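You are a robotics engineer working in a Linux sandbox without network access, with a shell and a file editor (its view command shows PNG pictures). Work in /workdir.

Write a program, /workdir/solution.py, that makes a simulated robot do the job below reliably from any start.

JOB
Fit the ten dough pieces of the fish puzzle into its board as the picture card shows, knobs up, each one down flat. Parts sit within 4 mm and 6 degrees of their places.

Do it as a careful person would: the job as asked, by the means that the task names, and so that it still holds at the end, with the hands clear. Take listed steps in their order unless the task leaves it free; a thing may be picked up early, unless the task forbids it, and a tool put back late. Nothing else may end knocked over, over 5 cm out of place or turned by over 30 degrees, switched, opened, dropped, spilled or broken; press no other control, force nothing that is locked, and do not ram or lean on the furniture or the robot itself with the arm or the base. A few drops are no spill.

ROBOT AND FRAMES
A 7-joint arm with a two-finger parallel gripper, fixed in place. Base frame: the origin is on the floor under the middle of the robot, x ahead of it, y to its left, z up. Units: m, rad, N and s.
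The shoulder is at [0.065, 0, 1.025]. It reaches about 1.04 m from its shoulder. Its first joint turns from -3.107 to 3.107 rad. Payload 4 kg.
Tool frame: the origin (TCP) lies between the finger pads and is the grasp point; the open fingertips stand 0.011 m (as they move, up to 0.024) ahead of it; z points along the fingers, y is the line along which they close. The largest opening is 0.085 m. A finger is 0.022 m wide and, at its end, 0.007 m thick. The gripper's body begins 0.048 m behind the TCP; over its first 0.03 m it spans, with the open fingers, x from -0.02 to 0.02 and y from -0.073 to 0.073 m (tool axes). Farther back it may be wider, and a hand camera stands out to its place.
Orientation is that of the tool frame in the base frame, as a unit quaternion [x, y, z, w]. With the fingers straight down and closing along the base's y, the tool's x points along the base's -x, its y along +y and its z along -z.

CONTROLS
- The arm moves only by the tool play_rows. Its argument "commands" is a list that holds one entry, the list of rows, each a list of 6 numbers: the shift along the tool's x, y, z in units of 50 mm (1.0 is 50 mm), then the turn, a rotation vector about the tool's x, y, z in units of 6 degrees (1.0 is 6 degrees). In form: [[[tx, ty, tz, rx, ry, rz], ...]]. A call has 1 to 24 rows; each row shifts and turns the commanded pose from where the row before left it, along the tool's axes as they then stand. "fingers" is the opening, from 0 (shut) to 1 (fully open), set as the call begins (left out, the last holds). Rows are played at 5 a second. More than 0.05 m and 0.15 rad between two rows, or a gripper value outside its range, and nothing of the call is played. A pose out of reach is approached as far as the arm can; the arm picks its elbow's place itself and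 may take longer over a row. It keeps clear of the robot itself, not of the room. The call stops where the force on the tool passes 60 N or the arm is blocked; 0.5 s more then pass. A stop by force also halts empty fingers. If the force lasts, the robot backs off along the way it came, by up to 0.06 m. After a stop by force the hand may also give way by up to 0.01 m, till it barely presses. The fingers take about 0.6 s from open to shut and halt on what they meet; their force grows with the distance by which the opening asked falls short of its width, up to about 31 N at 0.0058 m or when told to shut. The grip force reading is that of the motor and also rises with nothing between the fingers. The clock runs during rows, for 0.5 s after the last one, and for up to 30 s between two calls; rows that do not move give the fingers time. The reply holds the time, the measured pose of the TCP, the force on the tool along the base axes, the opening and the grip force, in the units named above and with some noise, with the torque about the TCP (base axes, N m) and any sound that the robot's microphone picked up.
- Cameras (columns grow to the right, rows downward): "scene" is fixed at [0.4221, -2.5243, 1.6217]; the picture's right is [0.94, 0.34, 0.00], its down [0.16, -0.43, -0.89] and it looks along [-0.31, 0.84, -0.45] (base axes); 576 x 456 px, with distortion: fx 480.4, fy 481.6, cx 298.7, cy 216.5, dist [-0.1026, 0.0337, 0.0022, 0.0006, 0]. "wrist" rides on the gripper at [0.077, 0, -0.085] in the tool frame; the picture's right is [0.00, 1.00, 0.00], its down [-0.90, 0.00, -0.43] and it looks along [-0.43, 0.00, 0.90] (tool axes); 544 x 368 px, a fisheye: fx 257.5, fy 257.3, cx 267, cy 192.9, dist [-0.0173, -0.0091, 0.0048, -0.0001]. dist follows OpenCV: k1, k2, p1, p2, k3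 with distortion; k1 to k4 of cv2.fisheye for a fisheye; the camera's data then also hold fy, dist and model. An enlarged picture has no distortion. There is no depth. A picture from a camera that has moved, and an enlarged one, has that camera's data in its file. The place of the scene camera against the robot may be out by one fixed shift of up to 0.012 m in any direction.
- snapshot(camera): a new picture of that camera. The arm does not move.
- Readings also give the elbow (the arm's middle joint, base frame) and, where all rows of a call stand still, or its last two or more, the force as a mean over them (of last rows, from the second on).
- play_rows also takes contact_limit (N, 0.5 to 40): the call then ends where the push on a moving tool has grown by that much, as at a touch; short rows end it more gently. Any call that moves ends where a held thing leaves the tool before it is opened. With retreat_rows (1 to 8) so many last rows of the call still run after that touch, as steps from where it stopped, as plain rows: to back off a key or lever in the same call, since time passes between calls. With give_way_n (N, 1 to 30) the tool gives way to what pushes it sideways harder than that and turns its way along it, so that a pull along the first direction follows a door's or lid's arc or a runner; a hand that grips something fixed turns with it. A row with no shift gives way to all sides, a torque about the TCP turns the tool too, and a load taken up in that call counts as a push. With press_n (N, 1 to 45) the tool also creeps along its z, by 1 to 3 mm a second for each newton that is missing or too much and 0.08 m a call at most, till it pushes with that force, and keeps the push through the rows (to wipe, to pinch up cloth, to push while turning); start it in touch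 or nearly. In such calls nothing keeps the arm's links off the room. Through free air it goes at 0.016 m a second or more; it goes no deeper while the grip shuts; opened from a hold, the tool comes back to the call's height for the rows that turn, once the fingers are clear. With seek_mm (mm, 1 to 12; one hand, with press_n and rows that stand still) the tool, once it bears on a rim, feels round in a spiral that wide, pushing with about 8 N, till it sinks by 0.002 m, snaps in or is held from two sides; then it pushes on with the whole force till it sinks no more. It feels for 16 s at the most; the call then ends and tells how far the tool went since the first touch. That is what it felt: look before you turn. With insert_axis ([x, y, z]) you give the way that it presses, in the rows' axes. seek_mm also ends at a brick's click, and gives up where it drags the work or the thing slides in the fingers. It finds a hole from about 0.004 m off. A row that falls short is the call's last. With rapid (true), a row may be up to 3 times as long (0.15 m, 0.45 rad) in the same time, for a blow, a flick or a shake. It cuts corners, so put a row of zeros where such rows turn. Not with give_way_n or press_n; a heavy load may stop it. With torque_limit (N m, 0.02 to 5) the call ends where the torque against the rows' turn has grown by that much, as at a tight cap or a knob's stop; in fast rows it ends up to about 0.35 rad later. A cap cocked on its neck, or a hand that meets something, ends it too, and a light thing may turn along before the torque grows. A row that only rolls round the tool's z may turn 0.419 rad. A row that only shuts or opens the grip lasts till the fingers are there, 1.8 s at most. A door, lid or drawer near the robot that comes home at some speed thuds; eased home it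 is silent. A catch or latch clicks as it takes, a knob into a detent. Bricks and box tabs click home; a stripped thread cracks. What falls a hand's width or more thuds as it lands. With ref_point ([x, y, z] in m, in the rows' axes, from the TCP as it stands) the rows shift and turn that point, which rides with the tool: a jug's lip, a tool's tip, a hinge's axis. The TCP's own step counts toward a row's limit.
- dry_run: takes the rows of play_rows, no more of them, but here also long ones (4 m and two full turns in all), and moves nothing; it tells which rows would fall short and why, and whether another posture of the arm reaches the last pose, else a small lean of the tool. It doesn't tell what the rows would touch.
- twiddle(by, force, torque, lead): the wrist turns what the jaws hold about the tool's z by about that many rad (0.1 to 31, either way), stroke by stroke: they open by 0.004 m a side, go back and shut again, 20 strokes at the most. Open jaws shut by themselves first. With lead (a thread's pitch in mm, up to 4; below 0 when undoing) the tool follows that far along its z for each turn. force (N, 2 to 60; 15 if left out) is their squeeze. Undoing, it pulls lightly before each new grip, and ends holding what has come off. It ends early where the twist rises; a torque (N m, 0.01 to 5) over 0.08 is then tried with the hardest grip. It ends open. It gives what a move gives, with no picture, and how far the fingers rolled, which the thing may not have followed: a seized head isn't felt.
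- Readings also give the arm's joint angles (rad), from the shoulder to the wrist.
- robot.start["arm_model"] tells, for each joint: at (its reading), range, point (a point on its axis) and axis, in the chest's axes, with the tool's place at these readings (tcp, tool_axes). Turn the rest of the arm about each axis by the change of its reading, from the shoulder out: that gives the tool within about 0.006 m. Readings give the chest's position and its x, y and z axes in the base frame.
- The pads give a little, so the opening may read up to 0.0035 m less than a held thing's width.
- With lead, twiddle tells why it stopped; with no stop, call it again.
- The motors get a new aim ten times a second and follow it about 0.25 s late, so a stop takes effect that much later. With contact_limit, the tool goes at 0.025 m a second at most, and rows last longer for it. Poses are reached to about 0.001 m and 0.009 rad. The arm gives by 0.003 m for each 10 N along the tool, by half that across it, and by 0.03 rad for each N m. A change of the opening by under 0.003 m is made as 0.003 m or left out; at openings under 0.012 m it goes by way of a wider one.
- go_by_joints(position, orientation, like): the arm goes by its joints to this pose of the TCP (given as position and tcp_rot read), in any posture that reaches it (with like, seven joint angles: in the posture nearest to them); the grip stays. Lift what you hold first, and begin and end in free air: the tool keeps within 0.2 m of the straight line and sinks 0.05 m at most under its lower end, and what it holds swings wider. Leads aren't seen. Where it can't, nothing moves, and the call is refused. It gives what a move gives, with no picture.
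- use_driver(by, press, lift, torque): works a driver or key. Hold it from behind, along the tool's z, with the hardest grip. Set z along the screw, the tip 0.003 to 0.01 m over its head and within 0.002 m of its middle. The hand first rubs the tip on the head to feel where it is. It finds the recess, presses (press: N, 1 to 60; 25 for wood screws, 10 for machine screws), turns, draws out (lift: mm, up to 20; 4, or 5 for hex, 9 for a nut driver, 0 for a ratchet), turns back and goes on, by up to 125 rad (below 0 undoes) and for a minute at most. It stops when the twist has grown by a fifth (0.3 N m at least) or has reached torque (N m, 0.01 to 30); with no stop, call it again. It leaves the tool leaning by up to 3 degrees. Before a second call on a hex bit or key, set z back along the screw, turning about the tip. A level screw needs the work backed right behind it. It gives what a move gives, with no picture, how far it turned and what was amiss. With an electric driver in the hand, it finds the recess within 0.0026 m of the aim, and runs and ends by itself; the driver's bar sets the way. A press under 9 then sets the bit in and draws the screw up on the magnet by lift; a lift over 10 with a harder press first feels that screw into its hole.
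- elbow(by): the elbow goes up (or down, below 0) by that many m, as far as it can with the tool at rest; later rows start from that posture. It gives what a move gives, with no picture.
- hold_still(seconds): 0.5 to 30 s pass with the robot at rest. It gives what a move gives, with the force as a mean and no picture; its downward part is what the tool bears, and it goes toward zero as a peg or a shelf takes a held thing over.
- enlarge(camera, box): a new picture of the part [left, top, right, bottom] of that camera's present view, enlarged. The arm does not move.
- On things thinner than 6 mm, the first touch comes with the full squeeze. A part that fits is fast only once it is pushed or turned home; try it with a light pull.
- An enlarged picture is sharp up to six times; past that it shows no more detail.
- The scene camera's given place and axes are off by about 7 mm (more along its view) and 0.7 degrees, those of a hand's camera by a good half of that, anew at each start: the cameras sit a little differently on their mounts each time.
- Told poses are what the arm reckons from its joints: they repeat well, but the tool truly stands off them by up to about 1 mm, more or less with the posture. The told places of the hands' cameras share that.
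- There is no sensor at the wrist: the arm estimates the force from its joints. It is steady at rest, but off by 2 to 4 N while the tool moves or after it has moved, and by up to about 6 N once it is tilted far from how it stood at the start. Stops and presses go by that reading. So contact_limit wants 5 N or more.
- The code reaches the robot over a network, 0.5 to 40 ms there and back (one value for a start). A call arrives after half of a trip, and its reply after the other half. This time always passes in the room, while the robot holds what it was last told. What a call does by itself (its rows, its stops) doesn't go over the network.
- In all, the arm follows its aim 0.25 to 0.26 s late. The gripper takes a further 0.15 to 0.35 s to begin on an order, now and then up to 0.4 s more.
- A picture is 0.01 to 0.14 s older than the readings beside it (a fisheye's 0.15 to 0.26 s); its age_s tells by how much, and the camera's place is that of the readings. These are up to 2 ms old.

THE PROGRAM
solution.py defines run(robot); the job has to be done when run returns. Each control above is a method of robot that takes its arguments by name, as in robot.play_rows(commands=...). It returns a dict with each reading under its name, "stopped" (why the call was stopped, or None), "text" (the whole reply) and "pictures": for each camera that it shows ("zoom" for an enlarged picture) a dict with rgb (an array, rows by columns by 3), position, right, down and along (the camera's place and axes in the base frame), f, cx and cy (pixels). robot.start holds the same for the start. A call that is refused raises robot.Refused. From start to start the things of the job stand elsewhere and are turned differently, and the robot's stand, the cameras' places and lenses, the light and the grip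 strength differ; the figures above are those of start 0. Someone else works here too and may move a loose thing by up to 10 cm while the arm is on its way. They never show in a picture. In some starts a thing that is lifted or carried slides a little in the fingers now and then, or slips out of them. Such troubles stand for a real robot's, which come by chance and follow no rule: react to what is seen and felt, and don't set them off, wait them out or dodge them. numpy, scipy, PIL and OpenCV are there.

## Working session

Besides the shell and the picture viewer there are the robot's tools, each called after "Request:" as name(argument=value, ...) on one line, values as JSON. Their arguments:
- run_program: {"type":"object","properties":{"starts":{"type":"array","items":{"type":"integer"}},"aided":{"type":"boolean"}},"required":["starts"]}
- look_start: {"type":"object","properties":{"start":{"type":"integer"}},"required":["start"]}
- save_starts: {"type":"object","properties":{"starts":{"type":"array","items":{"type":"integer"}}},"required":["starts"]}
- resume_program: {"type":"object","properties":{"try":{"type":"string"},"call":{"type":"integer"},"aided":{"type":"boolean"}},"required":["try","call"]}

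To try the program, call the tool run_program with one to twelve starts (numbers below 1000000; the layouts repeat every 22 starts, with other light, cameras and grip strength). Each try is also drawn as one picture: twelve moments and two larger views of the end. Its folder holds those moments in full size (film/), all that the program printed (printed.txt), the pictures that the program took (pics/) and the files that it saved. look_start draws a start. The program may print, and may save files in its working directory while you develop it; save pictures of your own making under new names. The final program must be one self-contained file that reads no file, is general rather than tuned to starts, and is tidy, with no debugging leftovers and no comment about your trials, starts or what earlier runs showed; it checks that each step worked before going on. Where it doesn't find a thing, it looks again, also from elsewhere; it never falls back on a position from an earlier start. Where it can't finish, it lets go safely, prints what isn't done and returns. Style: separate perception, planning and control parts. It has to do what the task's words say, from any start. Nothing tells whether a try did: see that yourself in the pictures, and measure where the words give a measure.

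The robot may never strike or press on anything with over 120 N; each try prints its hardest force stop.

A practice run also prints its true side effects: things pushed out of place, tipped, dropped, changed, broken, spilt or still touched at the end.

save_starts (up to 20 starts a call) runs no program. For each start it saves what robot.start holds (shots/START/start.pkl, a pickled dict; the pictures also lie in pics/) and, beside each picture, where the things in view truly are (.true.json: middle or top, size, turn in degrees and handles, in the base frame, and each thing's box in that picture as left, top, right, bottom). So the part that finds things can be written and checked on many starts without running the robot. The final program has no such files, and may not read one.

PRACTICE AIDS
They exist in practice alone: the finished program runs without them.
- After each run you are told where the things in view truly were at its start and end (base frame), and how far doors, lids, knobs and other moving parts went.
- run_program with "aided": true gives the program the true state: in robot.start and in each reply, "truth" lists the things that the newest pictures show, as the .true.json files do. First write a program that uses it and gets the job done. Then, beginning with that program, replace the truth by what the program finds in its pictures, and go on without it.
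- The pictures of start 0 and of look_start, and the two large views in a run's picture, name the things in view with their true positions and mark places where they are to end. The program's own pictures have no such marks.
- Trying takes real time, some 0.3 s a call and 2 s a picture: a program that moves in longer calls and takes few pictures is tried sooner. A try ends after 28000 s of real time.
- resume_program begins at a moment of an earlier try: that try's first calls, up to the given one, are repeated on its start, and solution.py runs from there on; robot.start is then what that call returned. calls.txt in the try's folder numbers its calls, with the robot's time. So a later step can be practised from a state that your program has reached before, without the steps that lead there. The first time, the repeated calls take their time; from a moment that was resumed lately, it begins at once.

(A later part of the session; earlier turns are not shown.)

```bash
cd /workdir && cat src/b1_view.py src/b2_chart.py
```

```text
# ======================================================================
# Perception
# ======================================================================

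# Each surface's place in the chroma plane, once the table is balanced to TABLE_RGB.
TABLE_RGB = np.array([160.0, 180.0, 140.0])
CHROMA = dict(
    table=(0.003, 0.056), white=(0.025, 0.033), wood=(0.12, 0.091), yellow=(0.21, 0.24),
    orange=(0.32, 0.175), red=(0.40, -0.012), pink=(0.21, -0.022), green=(-0.13, 0.24),
    blue=(-0.27, -0.11), purple=(0.035, -0.13))
LABEL = {name: number for number, name in enumerate(CHROMA)}


def classify(rgb):
    """The label of the surface whose colour is nearest, whatever the brightness."""
    rgb = rgb + np.float32(7)
    red, green, blue = np.moveaxis(rgb / rgb.sum(-1, keepdims=True), -1, 0)
    x, y = (red - (green + blue) / 2) * 0.8165, (green - blue) * 0.7071
    return np.argmin([(x - cx) ** 2 + (y - cy) ** 2 for cx, cy in CHROMA.values()], 0)


def table_balance(rgb):
    """Channel gains that give the pale green table top its reference colour."""
    pixels = cv2.blur(rgb, (5, 5)).reshape(-1, 3)[::3].astype(float)
    pixels = pixels[pixels.sum(1) > 200]
    red, green, blue = (pixels / pixels.sum(1, keepdims=True)).T
    greenness = green - (red + blue) / 2
    pale = (abs(red - blue) < 0.16) & (greenness < 0.12)
    typical = np.percentile(greenness[pale], 94)
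    return TABLE_RGB / np.median(pixels[pale & (abs(greenness - typical) < 0.012)], 0)


def camera_pose(picture):
    """Where the robot reckons its camera to be."""
    left, _, right = np.linalg.svd(np.c_[picture["right"], picture["down"], picture["along"]])
    return frame(picture["position"], left @ right)


def project(lens, pose, points):
    """Pixels of base-frame points, for a fisheye or an enlarged picture."""
    x, y, z = np.moveaxis((points - pose[:3, 3]) @ pose[:3, :3], -1, 0)
    if lens.get("model") == "fisheye":
        radius = np.hypot(x, y) + 1e-12
        angle = np.minimum(np.arctan2(radius, z), 1.5)
        scale = angle * np.polyval([*lens["dist"][::-1], 1], angle ** 2) / radius
    else:
        scale = 1 / np.maximum(z, 1e-6)
    return np.stack([lens["cx"] + lens["f"] * scale * x,
                     lens["cy"] + lens.get("fy", lens["f"]) * scale * y], -1)


def prism(pose, outline, bottom, top):
    """The bounding planes, in the base frame, of a convex outline drawn up between two heights."""
    normals = edge_normals(outline)
    planes = np.r_[np.c_[normals, np.zeros(len(normals)), -(normals * outline).sum(1)],
                   [(0, 0, 1, -top), (0, 0, -1, bottom)]]
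    return planes @ np.linalg.inv(pose)


def piece_solids(piece, pose):
    """What a piece hides; not the upper edge of a neighbour that lies level with it."""
    return [prism(pose, grown(piece.outline, 0.5 * MM), 0, PIECE_TOP - MM), knob_solid(pose)]


def knob_solid(pose):
    return prism(pose, rectangle((KNOB_RADIUS, KNOB_RADIUS)), PIECE_TOP, KNOB_TOP)


def finger_solids(tool, opening):
    """What the fingers hide: each one's tip, its backing and its links, as outlines in (y, z)."""
    y = opening / 2 - 0.7 * MM
    tip = FINGERTIP + 0.3 * MM - 2 * opening ** 2
    parts = (
        (11.5 * MM, [(y, tip - 0.040), (y + 0.0085, tip - 0.040), (y + 0.0085, tip), (y, tip)]),
        (8 * MM, [(y + 0.003, tip - 0.06), (y + 0.0205, tip - 0.06), (y + 0.016, tip - 0.0135),
                  (y + 0.012, tip - 0.0085), (y + 0.003, tip - 0.0085)]),
        (14 * MM, [(y + 0.003, -0.09), (0.075, -0.09), (0.068, -0.05), (y + 0.022, tip - 0.040),
                   (y + 0.003, tip - 0.037)]))
    solids = [prism(tool, rectangle((0.03, 0.06)), -0.12, -0.065)]
    for side in (1, -1):
        axes = frame(axes=np.array([(0, 0, side), (side, 0, 0), (0, 1, 0)]))
        solids += [prism(tool @ axes, np.array(outline), -half, half) for half, outline in parts]
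    return solids


class View:
    """A colour-balanced picture with the corrected pose of its camera."""

    def __init__(self, picture, gains, mount, tool, opening):
        self.lens = picture
        self.rgb = picture["rgb"] * gains.astype(np.float32)
        self.told = camera_pose(picture)
        self.pose = self.told @ mount
        self.eye = self.pose[:3, 3]
        self.tool = tool
        self.fingers = finger_solids(tool, opening)

    def pixels(self, points):
        return project(self.lens, self.pose, points)

    def inside(self, pixels):
        height, width = self.rgb.shape[:2]
        u, v = np.moveaxis(pixels, -1, 0)
        within = (u > 1) & (v > 1) & (u < width - 2) & (v < height - 2)
        if self.lens.get("model") == "fisheye":
            within &= np.hypot(u - self.lens["cx"], v - self.lens["cy"]) < 0.98 * self.lens["f"]
        return within

    def sample(self, pixels):
        return cv2.remap(self.rgb, pixels.astype(np.float32), None, cv2.INTER_LINEAR,
                         borderMode=cv2.BORDER_REPLICATE)

    def hidden(self, points, solids=()):
        """Which points lie behind the fingers or one of the convex solids."""
        behind = np.zeros(len(points), bool)
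        for planes in [*self.fingers, *solids]:
            depth = points @ planes[:, :3].T + planes[:, 3]
            rate = (self.eye - points) @ planes[:, :3].T
            crossing = -depth / np.where(abs(rate) < 1e-12, 1e-12, rate)
            enter = np.where(rate < 0, crossing, 0).max(1)
            leave = np.where(rate >= 0, crossing, 1).min(1)
            behind |= np.maximum(enter, 0) < np.minimum(leave, 1)
        return behind

    def sunken(self, points, board):
        """Which points lie behind the board."""
        inverse = np.linalg.inv(board)
        local, eye = carry_points(inverse, points), carry_points(inverse, self.eye)
        share = (BOARD_TOP + 0.5 * MM - local[:, 2]) / (eye[2] - local[:, 2])
        exits = (local + share[:, None] * (eye - local))[:, :2]
        return (share > 0.01) & (abs(exits) < BOARD_HALF).all(1) & (depth_in(RECESS, exits) < 0.3 * MM)


def find_edges(view, centres, outward, colour, reach, grain):
    """Where a colour ends along lines in a picture.

    The lines run through `centres` along `outward`, `reach` pixels either way; `grain` is
    the pixels to a millimetre.  Returns the offsets along the lines and which of them are good.
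    """
    step = max(0.5, 0.12 * grain)
    side = int(max(2.5, 0.9 * grain) / step)
    half = int(reach / step) + 2 * side
    offsets = np.arange(-half, half + 1) * step
    lines = centres[:, None] + offsets[:, None] * outward[:, None]
    along = 0.5 * grain * outward[:, None, ::-1] * (1, -1)
    rgb = sum(view.sample(lines + shift * along) for shift in (-1, 0, 1)) / 3
    own = classify(rgb) == LABEL[colour]

    # The rough place is where most of the colour lies inside and least outside.
    score = np.cumsum(np.where(own, 1.0, -1.0), 1) - 0.2 * abs(offsets) / step
    rough = score[:, 2 * side:-2 * side].argmax(1) + 2 * side
    rows = np.arange(len(rough))[:, None]
    strip = rough[:, None] + np.arange(-2 * side, 2 * side + 1)
    rgb, own = rgb[rows, strip], own[rows, strip]
    good = (own[:, :2 * side].mean(1) > 0.6) & (own[:, 2 * side + 1:].mean(1) < 0.4)
    good &= view.inside(lines[rows, strip]).all(1)

    # The exact place is the steepest fall of a signal that ignores shade on the outer surface.
    inner, outer = rgb[:, :side].mean(1), rgb[:, -side:].mean(1)
    backdrop = unit(outer) * np.clip(np.linalg.norm(outer, axis=1, keepdims=True) / 60, 0, 1)
    signal = (rgb * unit(inner - (inner * backdrop).sum(1, keepdims=True) * backdrop)[:, None]).sum(2)
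    fall = -gaussian_filter1d(signal, max(0.8 / step, side / 4), axis=1, order=1, mode="nearest")
    peak = fall[:, side:-side].argmax(1) + side
    before, top, after = fall[rows, peak[:, None] + (-1, 0, 1)].T
    good &= (top >= before) & (top >= after) & (top * side > 2)
    between = np.clip(0.5 * (before - after) / np.minimum(before - 2 * top + after, -1e-9), -1, 1)
    return offsets[rough] + (peak - 2 * side + between) * step, good


# Something to seek in pictures: a rim or ball, its colour, and a test for the points that a view can't see.
Feature = namedtuple("Feature", "solid colour obscured")


class Trace:
    """The edges that one view shows near a feature's silhouette."""

    def __init__(self, view, feature, pose, reach):
        solid, colour, obscured = feature
        local, normals, tangents = solid.silhouette(carry_points(np.linalg.inv(pose), view.eye))
        points = carry_points(pose, local)
        pixels = view.pixels(points)
        out = normals @ np.linalg.inv(pose[:3, :3])
        along = unit(view.pixels(carry_points(pose, local + MM * tangents)) - pixels)
        outward = along[:, ::-1] * (1, -1)
        grain = ((view.pixels(points + MM * unit(out)) - pixels) * outward).sum(1)
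        outward, grain = outward * np.sign(grain)[:, None], abs(grain)
        margin = (2.2 * grain[:, None] + 4) * outward
        seen = view.inside(pixels - margin) & view.inside(pixels + margin) & (grain > 0.05)
        seen &= ~obscured(view, points + 0.8 * MM * out)
        used, offsets, typical = np.flatnonzero(seen), np.zeros(0), 1.0
        if len(used):
            typical = np.median(grain[used])
            offsets, good = find_edges(view, pixels[used], outward[used], colour, reach / MM * typical, typical)
            used, offsets = used[good], offsets[good]
        self.view, self.expected = view, seen.sum()
        self.local, self.outward, self.grain = local[used], outward[used], grain[used]
        self.edges = pixels[used] + offsets[:, None] * self.outward
        # Errors along one edge go together, so a single sample counts for little.
        self.noise = np.full(len(used), max(0.5, 0.8 / typical) * MM)
        self.tolerance = np.full(len(used), max(0.25 * MM, 0.35 / typical * MM, 0.12 * reach))

    def misses(self, pose):
        moved = self.view.pixels(carry_points(pose, self.local))
        return ((moved - self.edges) * self.outward).sum(1) / self.grain * MM

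    def agreeing(self, pose):
        return int((abs(self.misses(pose)) < np.maximum(1.8 * self.tolerance, 0.65 * MM)).sum())


# support: the share of the first feature's outline in view that lies on an edge;
# length: how many of its samples do; extra: how many samples of the other features do.
Fit = namedtuple("Fit", "pose params covariance support length extra")


def fit_outline(views, features, build, spread, reaches):
    """Fits the silhouettes of a thing's features to the edges of their colours.

    `build` turns parameters into the thing's pose, `spread` is how far each parameter may be
    from zero, and `reaches` are the shrinking distances (mm) within which edges are sought.
    """
    spread = np.array(spread, float) + 1e-7
    params = np.zeros(len(spread))
    for reach in reaches:
        traces = [Trace(view, feature, build(params), reach * MM) for feature in features for view in views]
        outlines, others = traces[:len(views)], traces[len(views):]
        if sum(len(trace.edges) for trace in outlines) < 8:
            return Fit(build(0 * params), 0 * params, np.diag(spread ** 2), 0.0, 0, 0)
        noise = np.concatenate([trace.noise for trace in traces])
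        tolerance = np.concatenate([trace.tolerance for trace in traces])

        def misses(trial):
            pose = build(trial)
            return np.concatenate([trace.misses(pose) for trace in traces])

        miss = misses(params)
        slopes = np.array([misses(params + 1e-5 * axis) - miss for axis in np.eye(len(params))]).T / 1e-5
        for slack in (4, 2, 1.4, 1, 1):
            weights = 1 / (1 + (miss / (slack * tolerance)) ** 2) ** 2 / noise ** 2
            information = (slopes.T * weights) @ slopes + np.diag(spread ** -2)
            params = params - np.linalg.solve(information, slopes.T @ (weights * miss) + params / spread ** 2)
            miss = misses(params)
    pose = build(params)
    length, extra = (sum(trace.agreeing(pose) for trace in group) for group in (outlines, others))
    support = length / sum(trace.expected for trace in outlines)
    return Fit(pose, params, np.linalg.inv(information), support, length, extra)


def solve_mount(views, fits):
    """The correction of the camera's mount and the board's pose that make several fits agree.

    Also returns how well they do, in units of the expected error.
    """
    arm_error = np.diag([0.3 * MM] * 3 + [0.001] * 3) ** 2
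    weights = [np.linalg.cholesky(np.linalg.inv(fit.covariance + arm_error)).T for fit in fits]
    seen = [np.linalg.inv(view.pose) @ fit.pose for view, fit in zip(views, fits)]

    def errors(x):
        mount, board = nudged(np.eye(4), x[:6]), flat(*x[6:])
        misfits = [weight @ difference(view.told @ mount @ pose, board)
                   for view, pose, weight in zip(views, seen, weights)]
        return np.r_[np.concatenate(misfits), x[:3] / (4 * MM), x[3:6] / 0.007, (x[8] - TABLE_HEIGHT) / (2 * MM)]

    first = fits[0].pose
    solution = least_squares(errors, np.r_[np.zeros(6), first[:3, 3], yaw_of(first)], x_scale=MM)
    return nudged(np.eye(4), solution.x[:6]), flat(*solution.x[6:]), np.sqrt(np.mean(solution.fun ** 2))


class Camera:
    """Takes the wrist pictures.  It holds the colour balance and the correction of the mount."""

    def __init__(self, robot, opening):
        self.robot, self.opening = robot, opening
        self.first = robot.start["pictures"]["wrist"]
        self.in_tool = np.linalg.inv(tool_pose(robot.start)) @ camera_pose(self.first)
        self.gains = table_balance(self.first["rgb"])
        self.mount = np.eye(4)

    def view(self, picture):
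        tool = camera_pose(picture) @ np.linalg.inv(self.in_tool)
        return View(picture, self.gains, self.mount, tool, self.opening())

    def wide(self, rebalance=False):
        picture = self.robot.snapshot(camera="wrist")["pictures"]["wrist"]
        if rebalance:
            self.gains = table_balance(picture["rgb"])
        return self.view(picture)

    def close(self, tool, point, radius):
        """An enlarged view of a level disc."""
        angles = np.linspace(0, 2 * np.pi, 16)
        circle = point + radius * np.c_[np.cos(angles), np.sin(angles), np.zeros(16)]
        pixels = project(self.first, tool @ self.in_tool @ self.mount, circle)
        size = np.array(self.first["rgb"].shape[1::-1])
        low = np.clip(pixels.min(0), 0, size - 24)
        high = np.clip(pixels.max(0), low + 24, size)
        reply = self.robot.enlarge(camera="wrist", box=[int(side) for side in (*low, *high)])
        return self.view(reply["pictures"]["zoom"])


class Chart:
    """The colour labels of one or more views, laid out on a square of a level plane; -1 is unseen."""

    def __init__(self, views, centre, half, cell, solids=()):
        self.cell = cell
        steps = np.arange(-half, half + cell / 2, cell)
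        x, y = np.meshgrid(centre[0] + steps, centre[1] + steps)
        self.points = np.stack([x, y, np.full_like(x, centre[2])], -1)
        self.labels = np.full(x.shape, -1)
        for view in views:
            pixels = view.pixels(self.points)
            fresh = view.inside(pixels) & (self.labels < 0)
            fresh[fresh] = ~view.hidden(self.points[fresh], solids)
            self.labels[fresh] = classify(cv2.GaussianBlur(view.sample(pixels), (0, 0), 0.7))[fresh]

    def patches(self, colour, least_area, bridge):
        """The points of each connected patch of a colour, largest first.

        Gaps of up to `bridge` cells are closed; if that is negative, such necks are cut.
        """
        mask = cv2.morphologyEx(np.uint8(self.labels == LABEL[colour]),
                                cv2.MORPH_CLOSE if bridge > 0 else cv2.MORPH_OPEN, np.ones((abs(bridge),) * 2))
        _, numbers, stats, _ = cv2.connectedComponentsWithStats(mask, connectivity=4)
        areas = stats[1:, cv2.CC_STAT_AREA] * self.cell ** 2
        return [self.points[numbers == k + 1] for k in np.argsort(-areas) if areas[k] > least_area]

    def match(self, stencil, yaw):
        """The score (-1 to 1) and the pose of the place where a stencil fits best.

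        The stencil lists, for each colour, polygons painted one over the other with
        1 (is that colour), -1 (is not) or 0 (may be either).
        """
        rotation = turn(yaw * UP)[:2, :2]
        total, weight = 0, 0
        for colour, polygons in stencil.items():
            polygons = [(outline @ rotation.T / self.cell, sign) for outline, sign in polygons]
            half = int(max(abs(outline).max() for outline, _ in polygons)) + 1
            kernel = np.zeros((2 * half + 1,) * 2, np.float32)
            for outline, sign in polygons:
                cv2.fillPoly(kernel, [np.int32(np.round((outline + half) * 16))], sign, shift=4)
            evidence = np.float32(2 * (self.labels == LABEL[colour]) - 1 + (self.labels < 0))
            total = total + cv2.filter2D(evidence, -1, kernel, borderType=cv2.BORDER_CONSTANT)
            weight += abs(kernel).sum()
        best = np.unravel_index(total.argmax(), total.shape)
        return Match(total[best] / weight, flat(*self.points[best], yaw))


Match = namedtuple("Match", "score pose")
Table = namedtuple("Table", "pose half")


def best_of(matches):
    return max(matches, key=lambda match: match.score, default=Match(-1.0, None))


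def strip(left, right, near, far):
    return np.array([(left, near), (right, near), (right, far), (left, far)])


BOARD_STENCIL = dict(
    wood=[(rectangle(BOARD_HALF), 1), (RECESS, -1)],
    table=[(grown(rectangle(BOARD_HALF), 0.02), 1), (grown(rectangle(BOARD_HALF), 0.004), 0)])
CARD_STENCIL = dict(
    white=[(strip(-0.168, 0.168, 0.001, 0.010), 1)],
    wood=[(strip(-0.145, 0.145, 0.022, 0.032), 1)],
    table=[(strip(-0.19, 0.19, -0.012, 0.012), 1), (strip(-0.174, 0.174, -0.003, 0.02), 0)])


def find_table(views, centre, shoulder):
    """The part of the table top that is in view, with its y axis pointing away from the robot."""
    patches = Chart(views, centre, 0.8, 5 * MM).patches("table", 0.02, bridge=-5)
    if not patches:
        return None
    middle, size, angle = cv2.minAreaRect(np.float32(np.concatenate(patches)[:, :2]))
    away = np.arctan2(*(middle - shoulder[:2])[::-1])
    quarters = round(wrap(away - np.pi / 2 - angle * DEG) / (np.pi / 2))
    half = np.roll(size, quarters) / 2
    return Table(flat(*middle, centre[2], angle * DEG + quarters * np.pi / 2), half)


def find_card(view, table):
    """The middle of the card's lower edge, where it stands on the table."""
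    chart = Chart([view], table.pose[:3, 3], 0.5, 4 * MM)
    match = best_of(chart.match(CARD_STENCIL, yaw_of(table.pose) + yaw) for yaw in np.arange(-30, 31, 2) * DEG)
    return match.pose if match.score > 0.5 else None


def card_solid(card):
    leaning = card @ frame(axes=turn([-CARD_LEAN, 0, 0]))
    return prism(leaning, rectangle((CARD_HALF_WIDTH, 4 * MM)), 0, CARD_HEIGHT / np.cos(CARD_LEAN))


def match_board(view, centre, half, yaws, solids):
    chart = Chart([view], centre + BOARD_TOP * UP, half, 5 * MM, solids)
    match = best_of(chart.match(BOARD_STENCIL, yaw) for yaw in yaws)
    return Match(match.score, nudged(match.pose, np.r_[-BOARD_TOP * UP, 0, 0, 0]))


def match_piece(view, outline, colour, around, solids):
    """The best fitting turns of a piece that lies level near a point, best first."""
    top = around + PIECE_TOP * UP
    chart = Chart([view], top, 0.07, 2 * MM, solids)
    parallax = (view.eye - top)[:2] / (view.eye - top)[2]
    matches = []
    for yaw in np.arange(0, 360, 5) * DEG:
        toward_eye = parallax @ turn(yaw * UP)[:2, :2]
        body = hull(outline, outline + PIECE_TOP * toward_eye)
        knob = rectangle((KNOB_RADIUS, KNOB_RADIUS))
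        knob = hull(knob, knob - (KNOB_MIDDLE - PIECE_TOP) * toward_eye)
        stencil = [(grown(body, 7 * MM), -1), (grown(body, -chart.cell / 2), 1), (knob, 0)]
        score, pose = chart.match({colour: stencil}, yaw)
        matches.append(Match(score, flat(*pose[:2, 3], around[2], yaw)))
    peaks = [match for before, match, after in zip(matches[-1:] + matches, matches, matches[1:] + matches)
             if before.score <= match.score >= after.score]
    return sorted(peaks, key=lambda match: -match.score)
```

```bash
cd /workdir && cat src/b3_scene.py src/z_dev.py; cat dev/drop.py; cat dev/brief.sh; cat dev/fin.py
```

```text
# A piece as fitted to a picture: its pose, how it is squashed, and the fit itself.
Sighting = namedtuple("Sighting", "pose shape fit")
# The piece in the fingers: its pose in the tool frame and its shape there.
Hold = namedtuple("Hold", "piece pose shape")


def spread_of(shift, rise, lean, yaw, squashing=0.0):
    """Allowances for a piece's fit, from millimetres, degrees and a share of its width."""
    return np.r_[np.array([shift, shift, rise]) * MM, np.array([lean, lean, yaw]) * DEG, squashing]


class Scene:
    """What is known of the table and the things on it."""

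    def __init__(self):
        self.height = TABLE_HEIGHT
        self.table = self.card = self.board = self.hold = None
        self.loose = {}     # poses in the base frame
        self.seated = {}    # poses in the board's frame
        self.shapes = {piece: np.eye(4) for piece in PIECES}
        self.pinched = {piece: np.zeros(3) for piece in PIECES}   # the last grip's line, in the piece's frame

    def missing(self):
        return [piece for piece in PIECES if piece not in self.loose and piece not in self.seated
                and not (self.hold and self.hold.piece is piece)]

    def lacks(self, colour):
        return any(piece.colour == colour for piece in self.missing())

    def lying(self):
        """The pose in the base frame of each piece that is known and not held."""
        return {**self.loose, **{piece: self.board @ pose for piece, pose in self.seated.items()}}

    def forget(self, piece):
        self.loose.pop(piece, None)
        self.seated.pop(piece, None)

    def forms(self, piece):
        """The shapes that a piece may have: as last seen, or dented by its last grip."""
        dents = (0, 0.08, 0.16) if self.pinched[piece].any() else (0,)
        return [self.shapes[piece] + squash(self.pinched[piece], dent) for dent in dents]

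    def board_gap(self, point):
        """How far a point is from the board, seen from above."""
        local = carry_points(np.linalg.inv(self.board), point)[:2]
        return np.linalg.norm(np.maximum(abs(local) - BOARD_HALF, 0))

    def on_table(self, piece):
        return piece.lies_flat(self.loose[piece], self.height)

    def solids(self, view, but=None):
        """All that may hide something in a view, apart from one piece."""
        bodies = {piece: pose @ self.shapes[piece] for piece, pose in self.lying().items()}
        if self.hold:
            bodies[self.hold.piece] = view.tool @ self.hold.pose @ self.hold.shape
        solids = [solid for piece, pose in bodies.items() if piece is not but
                  for solid in piece_solids(piece, pose)]
        return solids + self.card_solids()

    def card_solids(self):
        return [] if self.card is None else [card_solid(self.card)]

    # ---- the board ----

    def fit_board(self, view, guess, shift, rise, reaches):
        """The board near a guess; `shift` and `rise` (mm) say how far off that may be."""
        level = flat(*guess[:2, 3], self.height, yaw_of(guess))
        spread = np.array([shift, shift, rise, 3 * rise, 3 * rise, 5 * shift]) * MM
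        solids = self.solids(view)
        rim = Feature(BOARD_RIM, "wood", lambda _, points: view.hidden(points, solids))
        return fit_outline([view], [rim], lambda step: nudged(level, step), spread, reaches)

    def track_board(self, view):
        """Updates the board from a view; false if it isn't where it was."""
        fit = self.fit_board(view, self.board, 1.5, 0.7, (4, 2, 1))
        print("   board", np.round(difference(fit.pose, self.board) * K, 2), round(fit.support, 2), fit.length)  #D
        if fit.support < 0.5 or fit.length < 25:
            return False
        self.board = fit.pose
        return True

    def find_board(self, view):
        """Searches a wide view for the board."""
        known, self.seated = self.seated, {}
        centre = np.r_[self.table.pose[:2, 3], self.height]
        match = match_board(view, centre, 0.5, np.arange(0, 360, 5) * DEG, self.solids(view))
        self.seated, before, self.board = known, self.board, match.pose
        fit = self.fit_board(view, match.pose, 12, 2, (16, 10, 5, 3, 2))
        print("   find board", round(match.score, 2), round(fit.support, 2), fit.length)  #D
        found = match.score > 0.25 and fit.support > 0.55 and fit.length > 120
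        self.board = fit.pose if found else before
        return found

    # ---- the pieces ----

    def fit_piece(self, views, piece, pose, shape, spread, reaches, with_knob=False):
        """A piece near a pose.  It shifts and turns about its knob, along the hand's level axes."""
        axes, knob = hand_axes(views[0].tool), knob_of(pose)
        narrower = squash(self.pinched[piece], 1.0)
        solids = {view: self.solids(view, but=piece) for view in views}

        def rigid(params):
            return frame(knob + axes @ params[:3], turn(axes @ params[3:6])) @ frame(-knob) @ pose

        def obscured(view, points):
            return view.hidden(points, solids[view] + [knob_solid(pose)]) | view.sunken(points, self.board)

        features = [Feature(piece.rim, piece.colour, obscured)]
        if with_knob:
            features.append(Feature(KNOB, "wood", lambda view, points: view.hidden(points, solids[view])))
        fit = fit_outline(views, features, lambda params: rigid(params) @ (shape + params[6] * narrower),
                          spread, reaches)
        return Sighting(rigid(fit.params), shape + fit.params[6] * narrower, fit)

    def leads(self, view, colour, centre, half, cell):
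        """The middles of the patches of a colour on the table that no known piece explains."""
        chart = Chart([view], np.r_[centre[:2], self.height + PIECE_TOP], half, cell, self.card_solids())
        known = [prism(pose, grown(piece.outline, 4 * MM), -5 * MM, PIECE_TOP + 4 * MM)
                 for piece, pose in self.lying().items() if piece.colour == colour]
        middles = []
        for patch in chart.patches(colour, 2e-4, bridge=3):
            patch = patch[~view.hidden(patch, known)]
            if len(patch) * cell ** 2 > 2e-4:
                local = carry_points(np.linalg.inv(self.table.pose), patch.mean(0))
                if (abs(local[:2]) < self.table.half + 0.01).all():
                    middles.append(patch.mean(0))
        return middles

    def guesses(self, view, colour, point):
        """The likely pieces, level poses and shapes for a patch of colour whose top is at a point."""
        for piece in PIECES:
            if piece.colour == colour and piece not in self.seated:
                for shape in self.forms(piece):
                    outline = carry_outline(shape, piece.outline)
                    matches = match_piece(view, outline, colour, point - PIECE_TOP * UP, self.card_solids())
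                    for match in matches[:4]:
                        if match.score > max(0.2, matches[0].score - 0.15):
                            yield piece, match.pose, shape

    def accept(self, sightings, views):
        """Records the best of some sightings if it shows most of an outline and has no close rival."""
        def quality(entry):
            piece, sighting = entry
            return sighting.fit.length / (len(views) * len(piece.rim.upper)), sighting.fit.support

        sightings = sorted(sightings, key=lambda entry: -sum(quality(entry)))
        print("   accept", [(e[0].name, round(yaw_of(e[1].pose) / DEG), *np.round(quality(e), 2).tolist()) for e in sightings[:3]])  #D
        if not sightings:
            return None
        piece, sighting = sightings[0]
        covered, support = quality(sightings[0])
        rivals = [sum(quality((other, rival))) for other, rival in sightings
                  if other is not piece or abs(difference(rival.pose, sighting.pose)[5]) > 20 * DEG]
        if support < 0.75 or covered < (0.65 if len(views) == 1 else 0.3):
            return None
        if max(rivals, default=0) > covered + support - 0.15:
            return None
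        self.record(piece, sighting)
        return piece

    def identify(self, view, colour, point):
        """Finds which piece lies flat on the table at a point, and how."""
        return self.accept([
            (piece, self.fit_piece([view], piece, pose, shape, spread_of(4, 0, 0, 8, 0.04), (5, 3, 1.5)))
            for piece, pose, shape in self.guesses(view, colour, point)], [view])

    def triangulate(self, views, colour, point):
        """Finds which piece lies at a point, at any height and lean; the first view is from above."""
        sightings = []
        eye = views[0].eye
        for rise in np.array([0, 10, 20, 30]) * MM:
            top = point + (eye - point) * rise / (eye - point)[2]
            for piece, pose, shape in self.guesses(views[0], colour, top):
                rough = self.fit_piece(views, piece, pose, shape, spread_of(5, 8, 15, 10, 0.03), (10, 7, 5), True)
                sightings.append((piece, self.fit_piece(
                    views, piece, rough.pose, rough.shape, spread_of(3, 5, 8, 5, 0.02), (5, 3, 2, 1.5), True)))
        return self.accept(sightings, views)

    def record(self, piece, sighting):
        """Notes a piece as seated if it is down flat in its place, and else as loose."""
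        self.forget(piece)
        pose, self.shapes[piece] = sighting.pose, sighting.shape
        local = np.linalg.inv(self.board) @ pose
        distance, angle = piece.offset(local)
        if piece.lies_flat(local, RECESS_FLOOR) and distance < 3 * MM and angle < 4.5 * DEG:
            self.seated[piece] = flat(*local[:2, 3], RECESS_FLOOR, yaw_of(local))
        elif piece.lies_flat(pose, self.height):
            self.loose[piece] = flat(*pose[:2, 3], self.height, yaw_of(pose))
        else:
            self.loose[piece] = pose

    def track_loose(self, view, piece, shift):
        """Updates a loose piece that may be `shift` mm off; false if it isn't there."""
        sighting = self.fit_piece([view], piece, self.loose[piece], self.shapes[piece],
                                  spread_of(shift, 0, 0, 1.5 * shift), (2.5 * shift, shift + 1, 2, 1))
        print("   loose", show(sighting))  #D
        if sighting.fit.support < 0.7 or sighting.fit.length < 25:
            return False
        self.loose[piece] = sighting.pose
        return True

    def track_seated(self, view):
        """Updates the seated pieces that a view shows well."""
        for piece, pose in self.seated.items():
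            sighting = self.fit_piece([view], piece, self.board @ pose, self.shapes[piece],
                                      spread_of(0.3, 0, 0, 0.4), (1.5, 1))
            if sighting.fit.support > 0.7 and sighting.fit.length > 25:
                print("   neighbour", piece.name, show(sighting))  #D
                self.seated[piece] = np.linalg.inv(self.board) @ sighting.pose

    def take_hold(self, view, piece):
        """Measures a piece that has just been pinched and still rests where it lay."""
        pose = self.loose[piece]
        shape = self.shapes[piece] + squash(self.pinched[piece], GRIP_SQUASH)
        sighting = self.fit_piece([view], piece, pose, shape, spread_of(1.5, 0.2, 0.3, 3, 0.05), (5, 3, 2, 1))
        print("   pinched", show(sighting))  #D
        if sighting.fit.support < 0.6 or sighting.fit.length < 20:
            return False
        self.forget(piece)
        self.hold = Hold(piece, np.linalg.inv(view.tool) @ sighting.pose, sighting.shape)
        return True

    def track_hold(self, view):
        """Updates the held piece.  Returns how far its rim has moved in the fingers, or None if unseen."""
        piece, pose = self.hold.piece, view.tool @ self.hold.pose
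        sighting = self.fit_piece([view], piece, pose, self.hold.shape, spread_of(0.3, 0, 0, 0.6, 0.015), (2, 1))
        print("   held", show(sighting))  #D
        shift = np.linalg.norm(sighting.fit.params[:2])
        if sighting.fit.support < 0.8 or shift > 0.5 * MM:
            sliding = np.r_[np.array([3, 0.4, 3]) * MM, np.array([3, 10, 4]) * DEG, 0.02]
            sighting = self.fit_piece([view], piece, pose, self.hold.shape, sliding, (10, 6, 3, 2, 1))
            print("   slid", show(sighting))  #D
        if sighting.fit.support < 0.6 or sighting.fit.length < 15:
            return None
        self.hold = Hold(piece, np.linalg.inv(view.tool) @ sighting.pose, sighting.shape)
        moved = carry_points(sighting.pose, piece.rim.upper) - carry_points(pose, piece.rim.upper)
        return np.linalg.norm(moved, axis=1).max()

    def confirm(self, view, piece, pose):
        """Measures a piece that should lie flat at a pose, from above; false if it doesn't."""
        self.forget(piece)
        for shape in self.forms(piece):
            level = self.fit_piece([view], piece, pose, shape, spread_of(2, 0, 0, 3, 0.04), (6, 3))
            sighting = self.fit_piece([view], piece, level.pose, level.shape, spread_of(3, 4, 8, 2, 0.02), (4, 2, 1), True)
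            print("   confirm", piece.name, show(level), show(sighting))  #D
            fit = sighting.fit
            if fit.support > 0.65 and fit.length > 0.25 * len(piece.rim.upper) and fit.extra >= 8:
                if not piece.lies_flat(sighting.pose, pose[2, 3]):
                    return False
                sighting = self.fit_piece([view], piece, level.pose, level.shape, spread_of(1, 0, 0, 2, 0.02), (2, 1))
                self.record(piece, sighting)
                return True
        return False


import pickle, builtins, time, traceback
K = np.array([1e3, 1e3, 1e3, 57.3, 57.3, 57.3])
np.set_printoptions(precision=3, suppress=True, linewidth=200, legacy='1.25')
def show(s): return f"{np.round(s.fit.params*np.r_[K,100],2)} {s.fit.support:.2f} {s.fit.length}+{s.fit.extra}"
_LOG = []
_out = open('out.txt', 'w')
def print(*a, **k):
    builtins.print(*a, file=_out, flush=True)
    if not str(a[0]).startswith(('  ', 'CARRY')): builtins.print(*a)
class Proxy:
    def __init__(s, robot): s.r = robot; s.start = robot.start; s.Refused = robot.Refused; s.n = 0; s.last = robot.start
    def __getattr__(s, name):
        def call(**kw):
            r = getattr(s.r, name)(**kw); s.n += 1
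            if name in ('snapshot', 'enlarge'):
                sc = s.job.scene; ix = PIECES.index
                pic = dict(r['pictures']['wrist' if name == 'snapshot' else 'zoom']); pic['rgb'] = cv2.imencode('.png', pic['rgb'])[1]
                _LOG.append(dict(n=s.n, pic=pic, truth=r.get('truth'), grip=s.last['grip_width'], gf=s.last['grip_force'], tool=tool_pose(s.last), gains=s.job.camera.gains, mount=s.job.camera.mount,
                    tag=[f.name for f in traceback.extract_stack() if f.name not in ('call', 'close', 'wide', 'look', 'look_down')][-1],
                    scene=dict(height=sc.height, table=sc.table and tuple(sc.table), card=sc.card, board=sc.board, hold=sc.hold and (ix(sc.hold.piece), *sc.hold[1:]),
                               **{k: {ix(p): v for p, v in getattr(sc, k).items()} for k in ('loose', 'seated', 'shapes', 'pinched')})))
                print('  pic', len(_LOG) - 1, _LOG[-1]['tag'], 'call', s.n, 't', s.last['t'])
            else: s.last = r
            return r
        return call
def run(robot):
    p = Proxy(robot); p.job = Job(p); t = time.time()
    try: p.job.run()
    finally:
        pickle.dump(_LOG, open('log.pkl', 'wb')); sc = p.job.scene
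        builtins.print('calls', p.n, 'pics', len(_LOG), 'real %.0f' % (time.time() - t), 'attempts', list(p.job.attempts.values()))
        if sc.seated: builtins.print('worst offset', np.round(np.max([q.offset(v) for q, v in sc.seated.items()], 0) * [1e3, 57.3], 2))

_seat = Job.seat; _rng = None; _drops = []
def seat(self, stance):
    global _rng
    if _rng is None: _rng = np.random.default_rng(int(abs(self.scene.board[0, 3]) * 1e5))
    if len(self.scene.seated) in (2, 5, 7, 9) and len(self.scene.seated) not in _drops:
        _drops.append(len(self.scene.seated)); c = self.scene.board[:3, 3]
        for _ in range(50):
            s = stance.at(carry_points(self.scene.board, np.r_[_rng.uniform(-1, 1, 2) * (0.14, 0.11), 0])).level(self.travel_height())
            s = s._replace(yaw=s.yaw + _rng.uniform(-0.6, 0.6))
            if self.planner.strain(s) < 4: break
        self.go(s); self.arm.fingers(17 * MM); self.arm.rest(1)
        raise Setback("FORCED DROP")
    _seat(self, stance)
Job.seat = seat
#!/bin/bash
# brief log of a run: carries, grips, setbacks
grep -v -E "^ +(pic|travel|board|neighbour|settle|cal |accept|held|loose|pinched|align|half down|floor)" runs/$1/out.txt | sed -e 's/the arm stopped: stopped in //; s/; the commanded pose is now the measured one//' | awk '{ if ($1=="pinch"||$1=="steady") printf " |%s", substr($0,3); else if ($1=="confirm") printf " |c %s %s", $(NF-1), $NF; else printf "\n%s", $0 }' | uniq -c | cut -c7-190 | head -${2:-60}
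exec(open('dev/base.py').read())
for d in sorted(glob.glob('runs/'+sys.argv[1])):
    L=load(d.split('/')[-1]); T=[l['truth'] for l in L if l['truth'] and sum(t['name']=='puzzle piece' for t in l['truth'])==10 and l['tag']=='check_board']
    if not T: print(d,'no final view'); continue
    T=T[-1]; B=truth_pose([t for t in T if t['name']=='puzzle board'][0]); P=[t for t in T if t['name']=='puzzle piece']; o=[]
    for p,t,c in zip(PIECES,P,np.load('dev/centres.npy')):
        q=np.linalg.inv(B)@truth_pose(t)@flat(*-c,0,0); e=difference(q,p.place); o.append([np.hypot(*e[:2])*1e3,abs(e[5])/DEG,e[2]*1e3,t.get('tilt',0)])
    o=np.array(o); print(d[5:],'off',np.round(o[:,0],1),'deg',o[:,1].max().round(1),'z',o[:,2].min().round(1),o[:,2].max().round(1),'tilt',o[:,3].max(),o[:,3].argmax())
```

```bash
cd /workdir && ls runs | tail -12 && dev/brief.sh 041_start13 150 | cut -c1-170 | head -110
```

```text
039_start7
040_start10
040_start11
040_start12
040_start7
040_start8
040_start9
041_start13
041_start14
041_start15
041_start16
042_start13
1 
1    find board 0.88 0.92 537
1    mount [-1.48  1.43  2.04  0.2   0.18  0.09] [0.589 0.47  0.73 ] 0.51
1 CARRY blue top fin 0.2 24 False t 43.4 | pinch 11.05 0.0123 4.8 | steady 0.012 3.4 |c 1.00 124+40
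1 CARRY blue lower front 0.4 16 False t 81.5 | pinch 11.05 0.012 5.2 | steady 0.012 3.9 |c 0.97 149+40
1 CARRY red belly fin 0.6 16 False t 127.2 | pinch 11.05 0.012 5.0 | steady 0.012 4.1
1 The red belly fin: FORCED DROP.
1 CARRY red belly fin 5.1 16 True t 172.5 | pinch 11.05 0.0084 42.2
1    STOP 0.0111 0.1 [0.6, 0.1, 1.5] [0.4658, 0.4687, 0.7927]
1 The red belly fin: the arm stopped in row 2: the held thing left the tool. |c 0.96 107+40
1 CARRY red belly fin 5.1 16 True t 200.8 | pinch 7.94 0.0084 4.2 | steady 0.0084 3.4 |c 0.95 106+40
1 CARRY red belly fin 0.6 8 False t 227.6 | pinch 8.53 0.0093 4.7 | steady 0.0087 2.4
1    slid [ 0.11 -0.05  0.88 -1.68  1.22  4.59 -0.71] 0.94 48+0
1    slid [ 0.1  -0.02  0.07 -0.59  2.24  3.47 -0.21] 0.92 47+0
1    slid [ 0.23  0.07  0.94  1.5  -6.52 -0.21  0.41] 0.75 39+0
1    slid [ 0.28 -0.    0.6  -0.49 -4.02 -0.04 -0.02] 0.96 48+0
1    slid [ 0.03 -0.01  0.95 -0.76 -2.78  0.49 -0.01] 0.98 48+0
1 The red belly fin: it catches on an edge. |c 0.95 106+40
1 CARRY orange lower tail 0.8 16 False t 287.6 | pinch 11.05 0.0129 4.5 | steady 0.012 2.5 |c 0.91 117+30
1 CARRY green rear 1.0 16 False t 334.2 | pinch 11.05 0.0129 6.7 | steady 0.012 3.3
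1    STOP 0.0117 2.7 [0.3, 0.9, 1.8] [0.6246, 0.4396, 0.8328]
1 The green rear: the arm stopped in row 21: the held thing left the tool.
1    slid [ 1.91 -0.03 -4.94  1.26  4.53  3.48 -1.47] 1.00 111+0 |c 1.00 163+40
1 CARRY red belly fin 1.1 0 False t 372.5 | pinch 11.05 0.0129 3.8
1    STOP 0.0117 2.0 [-1.2, 0.8, 2.3] [0.4548, 0.3347, 0.7734]
1 The red belly fin: the arm stopped in row 5: the held thing left the tool. |c 0.96 107+40
1 CARRY red belly fin 1.1 0 False t 393.0 | pinch 11.05 0.0093 0.1
1    STOP 0.0111 0.1 [0.8, 0.3, -0.5] [0.4547, 0.3346, 0.7729]
1 The red belly fin: the arm stopped in row 1: the held thing left the tool. |c 0.92 103+40
1 CARRY red belly fin 1.1 0 False t 413.4 | pinch 9.48 0.0105 4.6 | steady 0.0099 3.1 |c 0.98 110+40
1 CARRY red upper front 1.2 24 False t 452.2 | pinch 11.05 0.0123 5.5 | steady 0.012 3.4 |c 0.93 133+35
1 CARRY orange upper middle 1.3 32 False t 501.0 | pinch 11.05 0.0129 4.1
1    STOP 0.0147 2.3 [2.4, 1.2, 0.1] [0.4541, 0.7253, 0.7749]
1 The orange upper middle: the arm stopped in row 6: the held thing left the tool. |c 0.86 125+23
1 CARRY orange upper middle 1.3 32 False t 521.7 | pinch 10.96 0.0105 16.5
1    STOP 0.0123 3.6 [1.3, 1.7, -0.6] [0.4538, 0.7254, 0.7753]
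1 The orange upper middle: the arm stopped in row 2: the held thing left the tool. |c 0.85 124+24
1 CARRY orange upper middle 1.3 32 False t 540.5 | pinch 10.53 0.0096 33.0
1    STOP 0.0177 2.0 [0.4, 1.8, 0.7] [0.4537, 0.7253, 0.7756]
1 The orange upper middle: the arm stopped in row 3: the held thing left the tool. |c 0.80 117+23
1 CARRY orange upper middle 1.4 32 False t 559.4
1    STOP 0.0192 0.1 [0.3, 1.6, -0.8] [0.4532, 0.7251, 0.7754]
1 The orange upper middle: the arm stopped in row 1: the held thing left the tool. |c 0.73 106+23
1 CARRY orange upper middle 1.4 32 False t 577.4 | pinch 8.2 0.0093 4.2 | steady 0.0087 2.4
1 The orange upper middle: FORCED DROP.
1 CARRY pink lower middle 2.1 16 False t 680.6 | pinch 11.05 0.0129 3.7
1    STOP 0.0168 2.8 [-1.1, 0.9, 2.6] [0.5038, 0.224, 0.7752]
1 The pink lower middle: the arm stopped in row 10: the held thing left the tool. |c 0.77 115+37
1 CARRY pink lower middle 2.0 16 False t 701.1 | pinch 9.04 0.0096 3.5 | steady 0.0093 1.8
1 The pink lower middle: the grip is too weak. |c 0.88 132+37
1 CARRY pink lower middle 1.9 16 False t 721.8 | pinch 7.95 0.0096 4.2 | steady 0.0087 2.7
1    slid [-1.95 -0.11  1.88 -1.49 -3.51 -1.83 -0.32] 0.88 77+0
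1    slid [  3.59  -0.15   1.93  -2.62 -18.86  -7.18  -1.64] 0.76 56+0
1 The pink lower middle: it has slid in the fingers.
1    slid [-0.54  0.03  3.73 -1.43 -4.68  3.08  0.16] 0.74 52+0 |c 0.83 125+37
1 CARRY pink lower middle 0.5 8 False t 773.8 | pinch 10.18 0.012 3.7
1    STOP 0.0201 1.2 [1.9, 1.1, 1.0] [0.4399, 0.3539, 0.7747]
1 The pink lower middle: the arm stopped in row 8: the held thing left the tool. |c 0.79 118+37
1 CARRY pink lower middle 0.9 8 False t 798.0
1 The pink lower middle: it is not where it was.
1 CARRY pink lower middle 0.9 8 False t 812.8 | pinch 9.61 0.0111 6.7 | steady 0.0105 3.8
1    STOP 0.0093 0.0 [0.4, -0.5, 1.4] [0.4408, 0.3537, 0.8303]
1 The pink lower middle: the arm stopped in row 5: the held thing left the tool.
1 CARRY pink lower middle 0.8 16 False t 834.0 | pinch 9.82 0.0117 4.9
1    STOP 0.0123 2.3 [0.3, -0.3, 0.2] [0.4389, 0.3609, 0.7754]
1 The pink lower middle: the arm stopped in row 13: the held thing left the tool. |c 0.93 139+37
1 CARRY pink lower middle 0.9 8 False t 855.4 | pinch 9.16 0.0108 6.1 | steady 0.0099 4.5
1    STOP 0.0084 0.0 [0.5, 0.7, 1.2] [0.4385, 0.3622, 0.8317]
1 The pink lower middle: the arm stopped in row 5: the held thing left the tool.
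1 CARRY pink lower middle 1.0 8 False t 879.0 | pinch 9.01 0.0108 5.7 | steady 0.0099 4.4
1    STOP 0.0099 2.3 [-0.9, 0.6, 2.4] [0.572, 0.4494, 0.7994]
1 The pink lower middle: the arm the held thing left the tool.
1    slid [ 1.36  0.31 -0.89  0.98 16.79 10.06 -1.01] 0.80 63+0 |c 0.92 138+38
1 CARRY pink lower middle 1.6 0 False t 917.1 | pinch 8.36 0.0075 11.7 | steady 0.0075 10.5
1 The pink lower middle: it is not between the fingers. |c 0.93 140+37
1 CARRY pink lower middle 1.6 16 False t 940.5 | pinch 9.09 0.0108 5.1 | steady 0.0105 3.6
1    STOP 0.0099 2.4 [0.8, 1.4, 1.4] [0.572, 0.4483, 0.8007]
1 The pink lower middle: the arm the held thing left the tool.
1    slid [-1.34  0.12 -1.22  1.29  8.1  11.62 -0.66] 0.84 63+0 |c 0.92 138+37
1 CARRY pink lower middle 1.6 0 False t 981.6 | pinch 8.39 0.0093 5.9 | steady 0.0087 4.2
1    slid [-0.43 -0.02  1.02 -0.75  0.35 -3.55 -0.83] 0.75 63+0
1    STOP 0.0087 4.0 [1.4, 0.8, 3.3] [0.5744, 0.4478, 0.7992]
1 The pink lower middle: the arm the held thing left the tool.
1    slid [  1.32  -0.01   1.51   1.41 -11.65 -12.56   0.42] 0.81 72+0 |c 0.93 140+32
1 CARRY green rear 2.3 16 False t 1022.1 | pinch 11.05 0.0129 6.0 | steady 0.012 2.9
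1    STOP 0.012 3.2 [0.1, 1.1, 1.7] [0.6248, 0.4388, 0.799]
1 The green rear: the arm the held thing left the tool.
1    slid [ -0.32   0.06  -1.08   2.69 -22.94  -3.48   0.3 ] 1.00 101+0 |c 1.00 163+40
1 CARRY green rear 2.9 8 False t 1069.8 | pinch 11.05 0.0129 6.8 | steady 0.012 3.9
1    STOP 0.012 2.3 [2.7, 0.3, 2.8] [0.627, 0.4371, 0.7979]
1 The green rear: the arm the held thing left the tool.
1    slid [-1.53 -0.23  0.32 -1.79  8.24 -9.18 -1.37] 0.94 103+0 |c 1.00 163+40
1 CARRY green rear 2.8 8 False t 1115.5 | pinch 11.05 0.0129 4.2
1    STOP 0.0111 1.6 [2.2, 1.8, 0.2] [0.5243, 0.2654, 0.7744]
1 The green rear: the arm stopped in row 6: the held thing left the tool. |c 1.00 163+40
1 CARRY green rear 2.8 8 False t 1135.2 | pinch 9.74 0.0111 3.5 | steady 0.0093 13.5
1    slid [ -1.76   0.12  -0.45   0.82 -12.8    2.21   0.55] 0.99 83+0
1 The green rear: it has slid in the fingers. |c 1.00 163+40
1 CARRY green rear 3.1 8 False t 1174.5 | pinch 10.42 0.0117 4.5 | steady 0.0111 2.8
1    STOP 0.0111 2.0 [0.4, 0.7, 3.2] [0.626, 0.438, 0.7974]
1 The green rear: the arm the held thing left the tool.
1    slid [ -1.95  -0.11   0.69  -1.22 -22.65  -0.54   1.16] 0.92 86+0 |c 1.00 163+40
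1 CARRY green rear 3.1 8 False t 1217.8 | pinch 9.86 0.0111 3.7 | steady 0.0108 2.3
1    slid [ -1.84   0.16  -0.22   2.06 -19.95   4.94   0.48] 0.97 86+0
1 The green rear: it has slid in the fingers. |c 1.00 163+40
1 CARRY green rear 3.9 16 False t 1260.8 | pinch 9.63 0.0105 4.8 | steady 0.0105 3.4
1    STOP 0.0099 3.5 [2.4, -0.2, 1.1] [0.6257, 0.4361, 0.7989]
1 The green rear: the arm the held thing left the tool.
1    slid [ -0.08   0.05  -0.35   0.19 -13.98   5.55  -1.24] 0.96 73+0 |c 1.00 163+40
1 CARRY green rear 4.5 8 False t 1300.5 | pinch 9.86 0.0108 3.7 | steady 0.0108 2.7
```

```bash
cd /workdir && grep -n -B6 -A3 "refused" runs/041_start14/out.txt | cut -c1-220 | head -50; for r in runs/037* runs/040*; do echo $r $(grep -c "left the tool" $r/out.txt) $(grep "STOP" $r/out.txt | awk '{gsub(/\]/,"",$NF); printf "%s/%s ", $2,$NF}'); done
```

```text
302-   steady 0.012 2.8
303-  pic 73 pick call 372 t 404.8
304-   pinched [ 0.03 -0.06  0.01  0.02 -0.03 -0.4  -0.84] 0.99 97+0
305-   travel 1 [ 0.4 -1.  -0.1 -0.2 -0.2 -0.1] sag 0.026 [1.983, 0.761, 0.728, 1.707, -0.293, 0.768, -1.124]
306-  pic 74 lay_down call 377 t 411.8
307-   held [-0.02  0.12  0.    0.   -0.    0.   -0.31] 0.99 97+0
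308:The green rear: the robot refused a move (it found no way there; nothing moved).
309-   travel 1 [-0.5  0.8  0.6  0.1 -0.2  0.4] sag 0.022 [1.979, 0.766, 0.67, 1.679, -0.162, 0.782, -1.342]
310-  pic 75 lay_down call 382 t 415.9
311-   held [ 0.02  0.01  0.    0.   -0.   -0.01 -0.04] 0.99 97+0
312:While recovering, the robot refused a move (it found no way there; nothing moved).
313-   travel 1 [ 0.   0.3 -0.7 -0.   0.3 -0.2] sag 0.022 [1.969, 0.77, 0.665, 1.676, -0.171, 0.784, -1.34]
314-  pic 76 lay_down call 387 t 419.3
315-   held [-0.01 -0.    0.    0.   -0.    0.02  0.  ] 0.99 97+0
316:While recovering, the robot refused a move (it found no way there; nothing moved).
317-   travel 1 [ 0.  -0.6 -0.5 -0.  -0.2  0.2] sag -0.001 [1.724, 0.565, 0.188, 1.571, 0.131, 1.016, -1.628]
318-  pic 77 spot call 396 t 431.2
319-  pic 78 spot call 397 t 431.2
runs/037_start3 1 0.012/0.8485
runs/037_start4 2 0.0108/0.8448 0.0108/0.8461
runs/037_start5 2 0.0125/0.7745 0.0208/0.7747
runs/037_start6 2 0.0115/0.7747 0.0127/0.7739
runs/040_start10 0
runs/040_start11 0
runs/040_start12 0
runs/040_start7 6 0.0105/0.8313 0.0129/0.7732 0.0109/0.8315 0.0207/0.7734 0.0112/0.7734 0.0112/0.8312
runs/040_start8 0
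runs/040_start9 0
```

```bash
cd /workdir && wc -l dev/e1?.py dev/e2?.py | head -20; cat dev/xb.sh; cat dev/x_head.py | head -40; cat dev/e22.py; cat dev/e21.py
```

```text
   20 dev/e10.py
    6 dev/e11.py
   18 dev/e12.py
   18 dev/e13.py
   20 dev/e14.py
   26 dev/e15.py
   24 dev/e16.py
   23 dev/e17.py
   19 dev/e18.py
   24 dev/e19.py
   23 dev/e20.py
   16 dev/e21.py
   24 dev/e22.py
   23 dev/e23.py
  284 total
#!/bin/bash
cd /workdir; cat src/a_model.py src/b1_view.py src/b2_chart.py src/b3_scene.py src/c_planning.py src/d_control.py dev/x_head.py $1 > solution.py; python -m py_compile solution.py

import pickle, builtins
K = np.array([1e3, 1e3, 1e3, 57.3, 57.3, 57.3])
np.set_printoptions(precision=3, suppress=True, linewidth=200, legacy='1.25')
def show(s): return f"{np.round(s.fit.params*np.r_[K,100],2)} {s.fit.support:.2f} {s.fit.length}"
def print(*a,**k): pass
out=open('out.txt','w')
def log(*a): builtins.print(*a,file=out,flush=True)
def truth_pose(t,piece=None):
    T=flat(*t['centre'][:2],t['foot_top_z'][0],t['yaw']*DEG)
    if piece is not None: T=T@flat(*-(piece.outline.min(0)+piece.outline.max(0))/2,0,0)
    return T
SIZES=np.array([[0.062,0.093],[0.056,0.058],[0.056,0.064],[0.056,0.062],[0.056,0.064],[0.047,0.09],[0.05,0.055],[0.044,0.06],[0.066,0.042],[0.054,0.042]])
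def upd(A,W):
    for t in A.truth or []:
        if t['name']=='puzzle board': W['board']=truth_pose(t)
        if t['name']=='puzzle piece':
            k=min(range(10),key=lambda i:abs(SIZES[i]-t['size'][:2]).sum()); c=[i for i in range(10) if abs(SIZES[i]-t['size'][:2]).sum()<0.0005]
            if len(c)>1:
                if all(i in W for i in c): k=min(c,key=lambda i:np.linalg.norm(W[i][:2,3]-t['centre'][:2]))
                else: k=[i for i in c if i not in W][0]
            W[k]=truth_pose(t,PIECES[k]); W[k,'t']=t
import time
def run(robot):
    J=Job(robot); A=J.arm; pl=J.planner; W={}; rng=np.random.default_rng(int(abs(robot.start['position'][0])*1e4))
    def truth():
        class T: truth=robot.enlarge(camera='wrist',box=[200,100,340,300])['truth']
        upd(T,W)
    A.fingers(OPEN); J.go(pl.facing(pl.around(45*DEG,0.45,1.1),0,0.2))
    class T: truth=robot.snapshot(camera='wrist')['truth']
    upd(T,W)
    for i in range(10):
        if i not in W or not 0.36<pl.radius(W[i][:3,3])<0.76: continue
        J.go(pl.facing(knob_of(W[i]),0,12*DEG).raised(0.03)); truth()
        for turned,op in zip((0,50,-50,90,25,-25,70,-70),rng.permutation([28,34,40,46,52,28,34,40,46,52])):
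            a=pl.facing(knob_of(W[i]),turned*DEG,8*DEG)
            if not np.isfinite(pl.strain(a)): continue
            A.follow([a.raised(0.02)],0.03,7*DEG); A.fingers(op*MM); A.settle(a); t=A.readings['t']; ev=0
            try:
                A.fingers(11.05*MM); r=A.readings; A.rest(2.4)
            except Setback: ev=1; r=A.readings
            log(i,op,ev,round(r['t']-t,1),r['grip_width'],r['grip_force'],A.readings['grip_width'],A.readings['grip_force'])
            for _ in range(3):
                try: A.fingers(OPEN); A.follow([a.raised(0.02)],0.01,7*DEG); break
                except Setback: pass
            if ev: break
def run(robot):
    r=robot.start; builtins.print(sorted(r.keys()), r['joint angles'], r['position'])
    def hub(rad,z,tilt):
        az=45*DEG; return Stance(np.r_[0.065+rad*np.cos(az),rad*np.sin(az),z],az-np.pi,tilt*DEG).pose()
    def go(P,like):
        try:
            q=robot.go_by_joints(position=P[:3,3].tolist(),orientation=Rotation.from_matrix(P[:3,:3]).as_quat().tolist(),like=like)
            builtins.print('ok',q['t'],q['joint angles'],q['stopped'],q['text'][:200]); return q
        except robot.Refused as e: builtins.print('refused',e)
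    P=tool_pose(r); up=P[:3,:3].T@UP
    r=robot.play_rows(commands=[[[*(up*0.5),0,0,0]]*8]); builtins.print(r['joint angles'],r['position'])
    for rad,z,tilt in ((0.5,1.05,0),(0.55,1.05,20),(0.6,1.05,35),(0.6,1.0,45)):
        q=go(hub(rad,z,tilt),r['joint angles'])
        if q: r=q
        q=go(hub(rad,z,tilt),[45*DEG,0.5,0,1.5,0,1.1,0])
        if q: break
```

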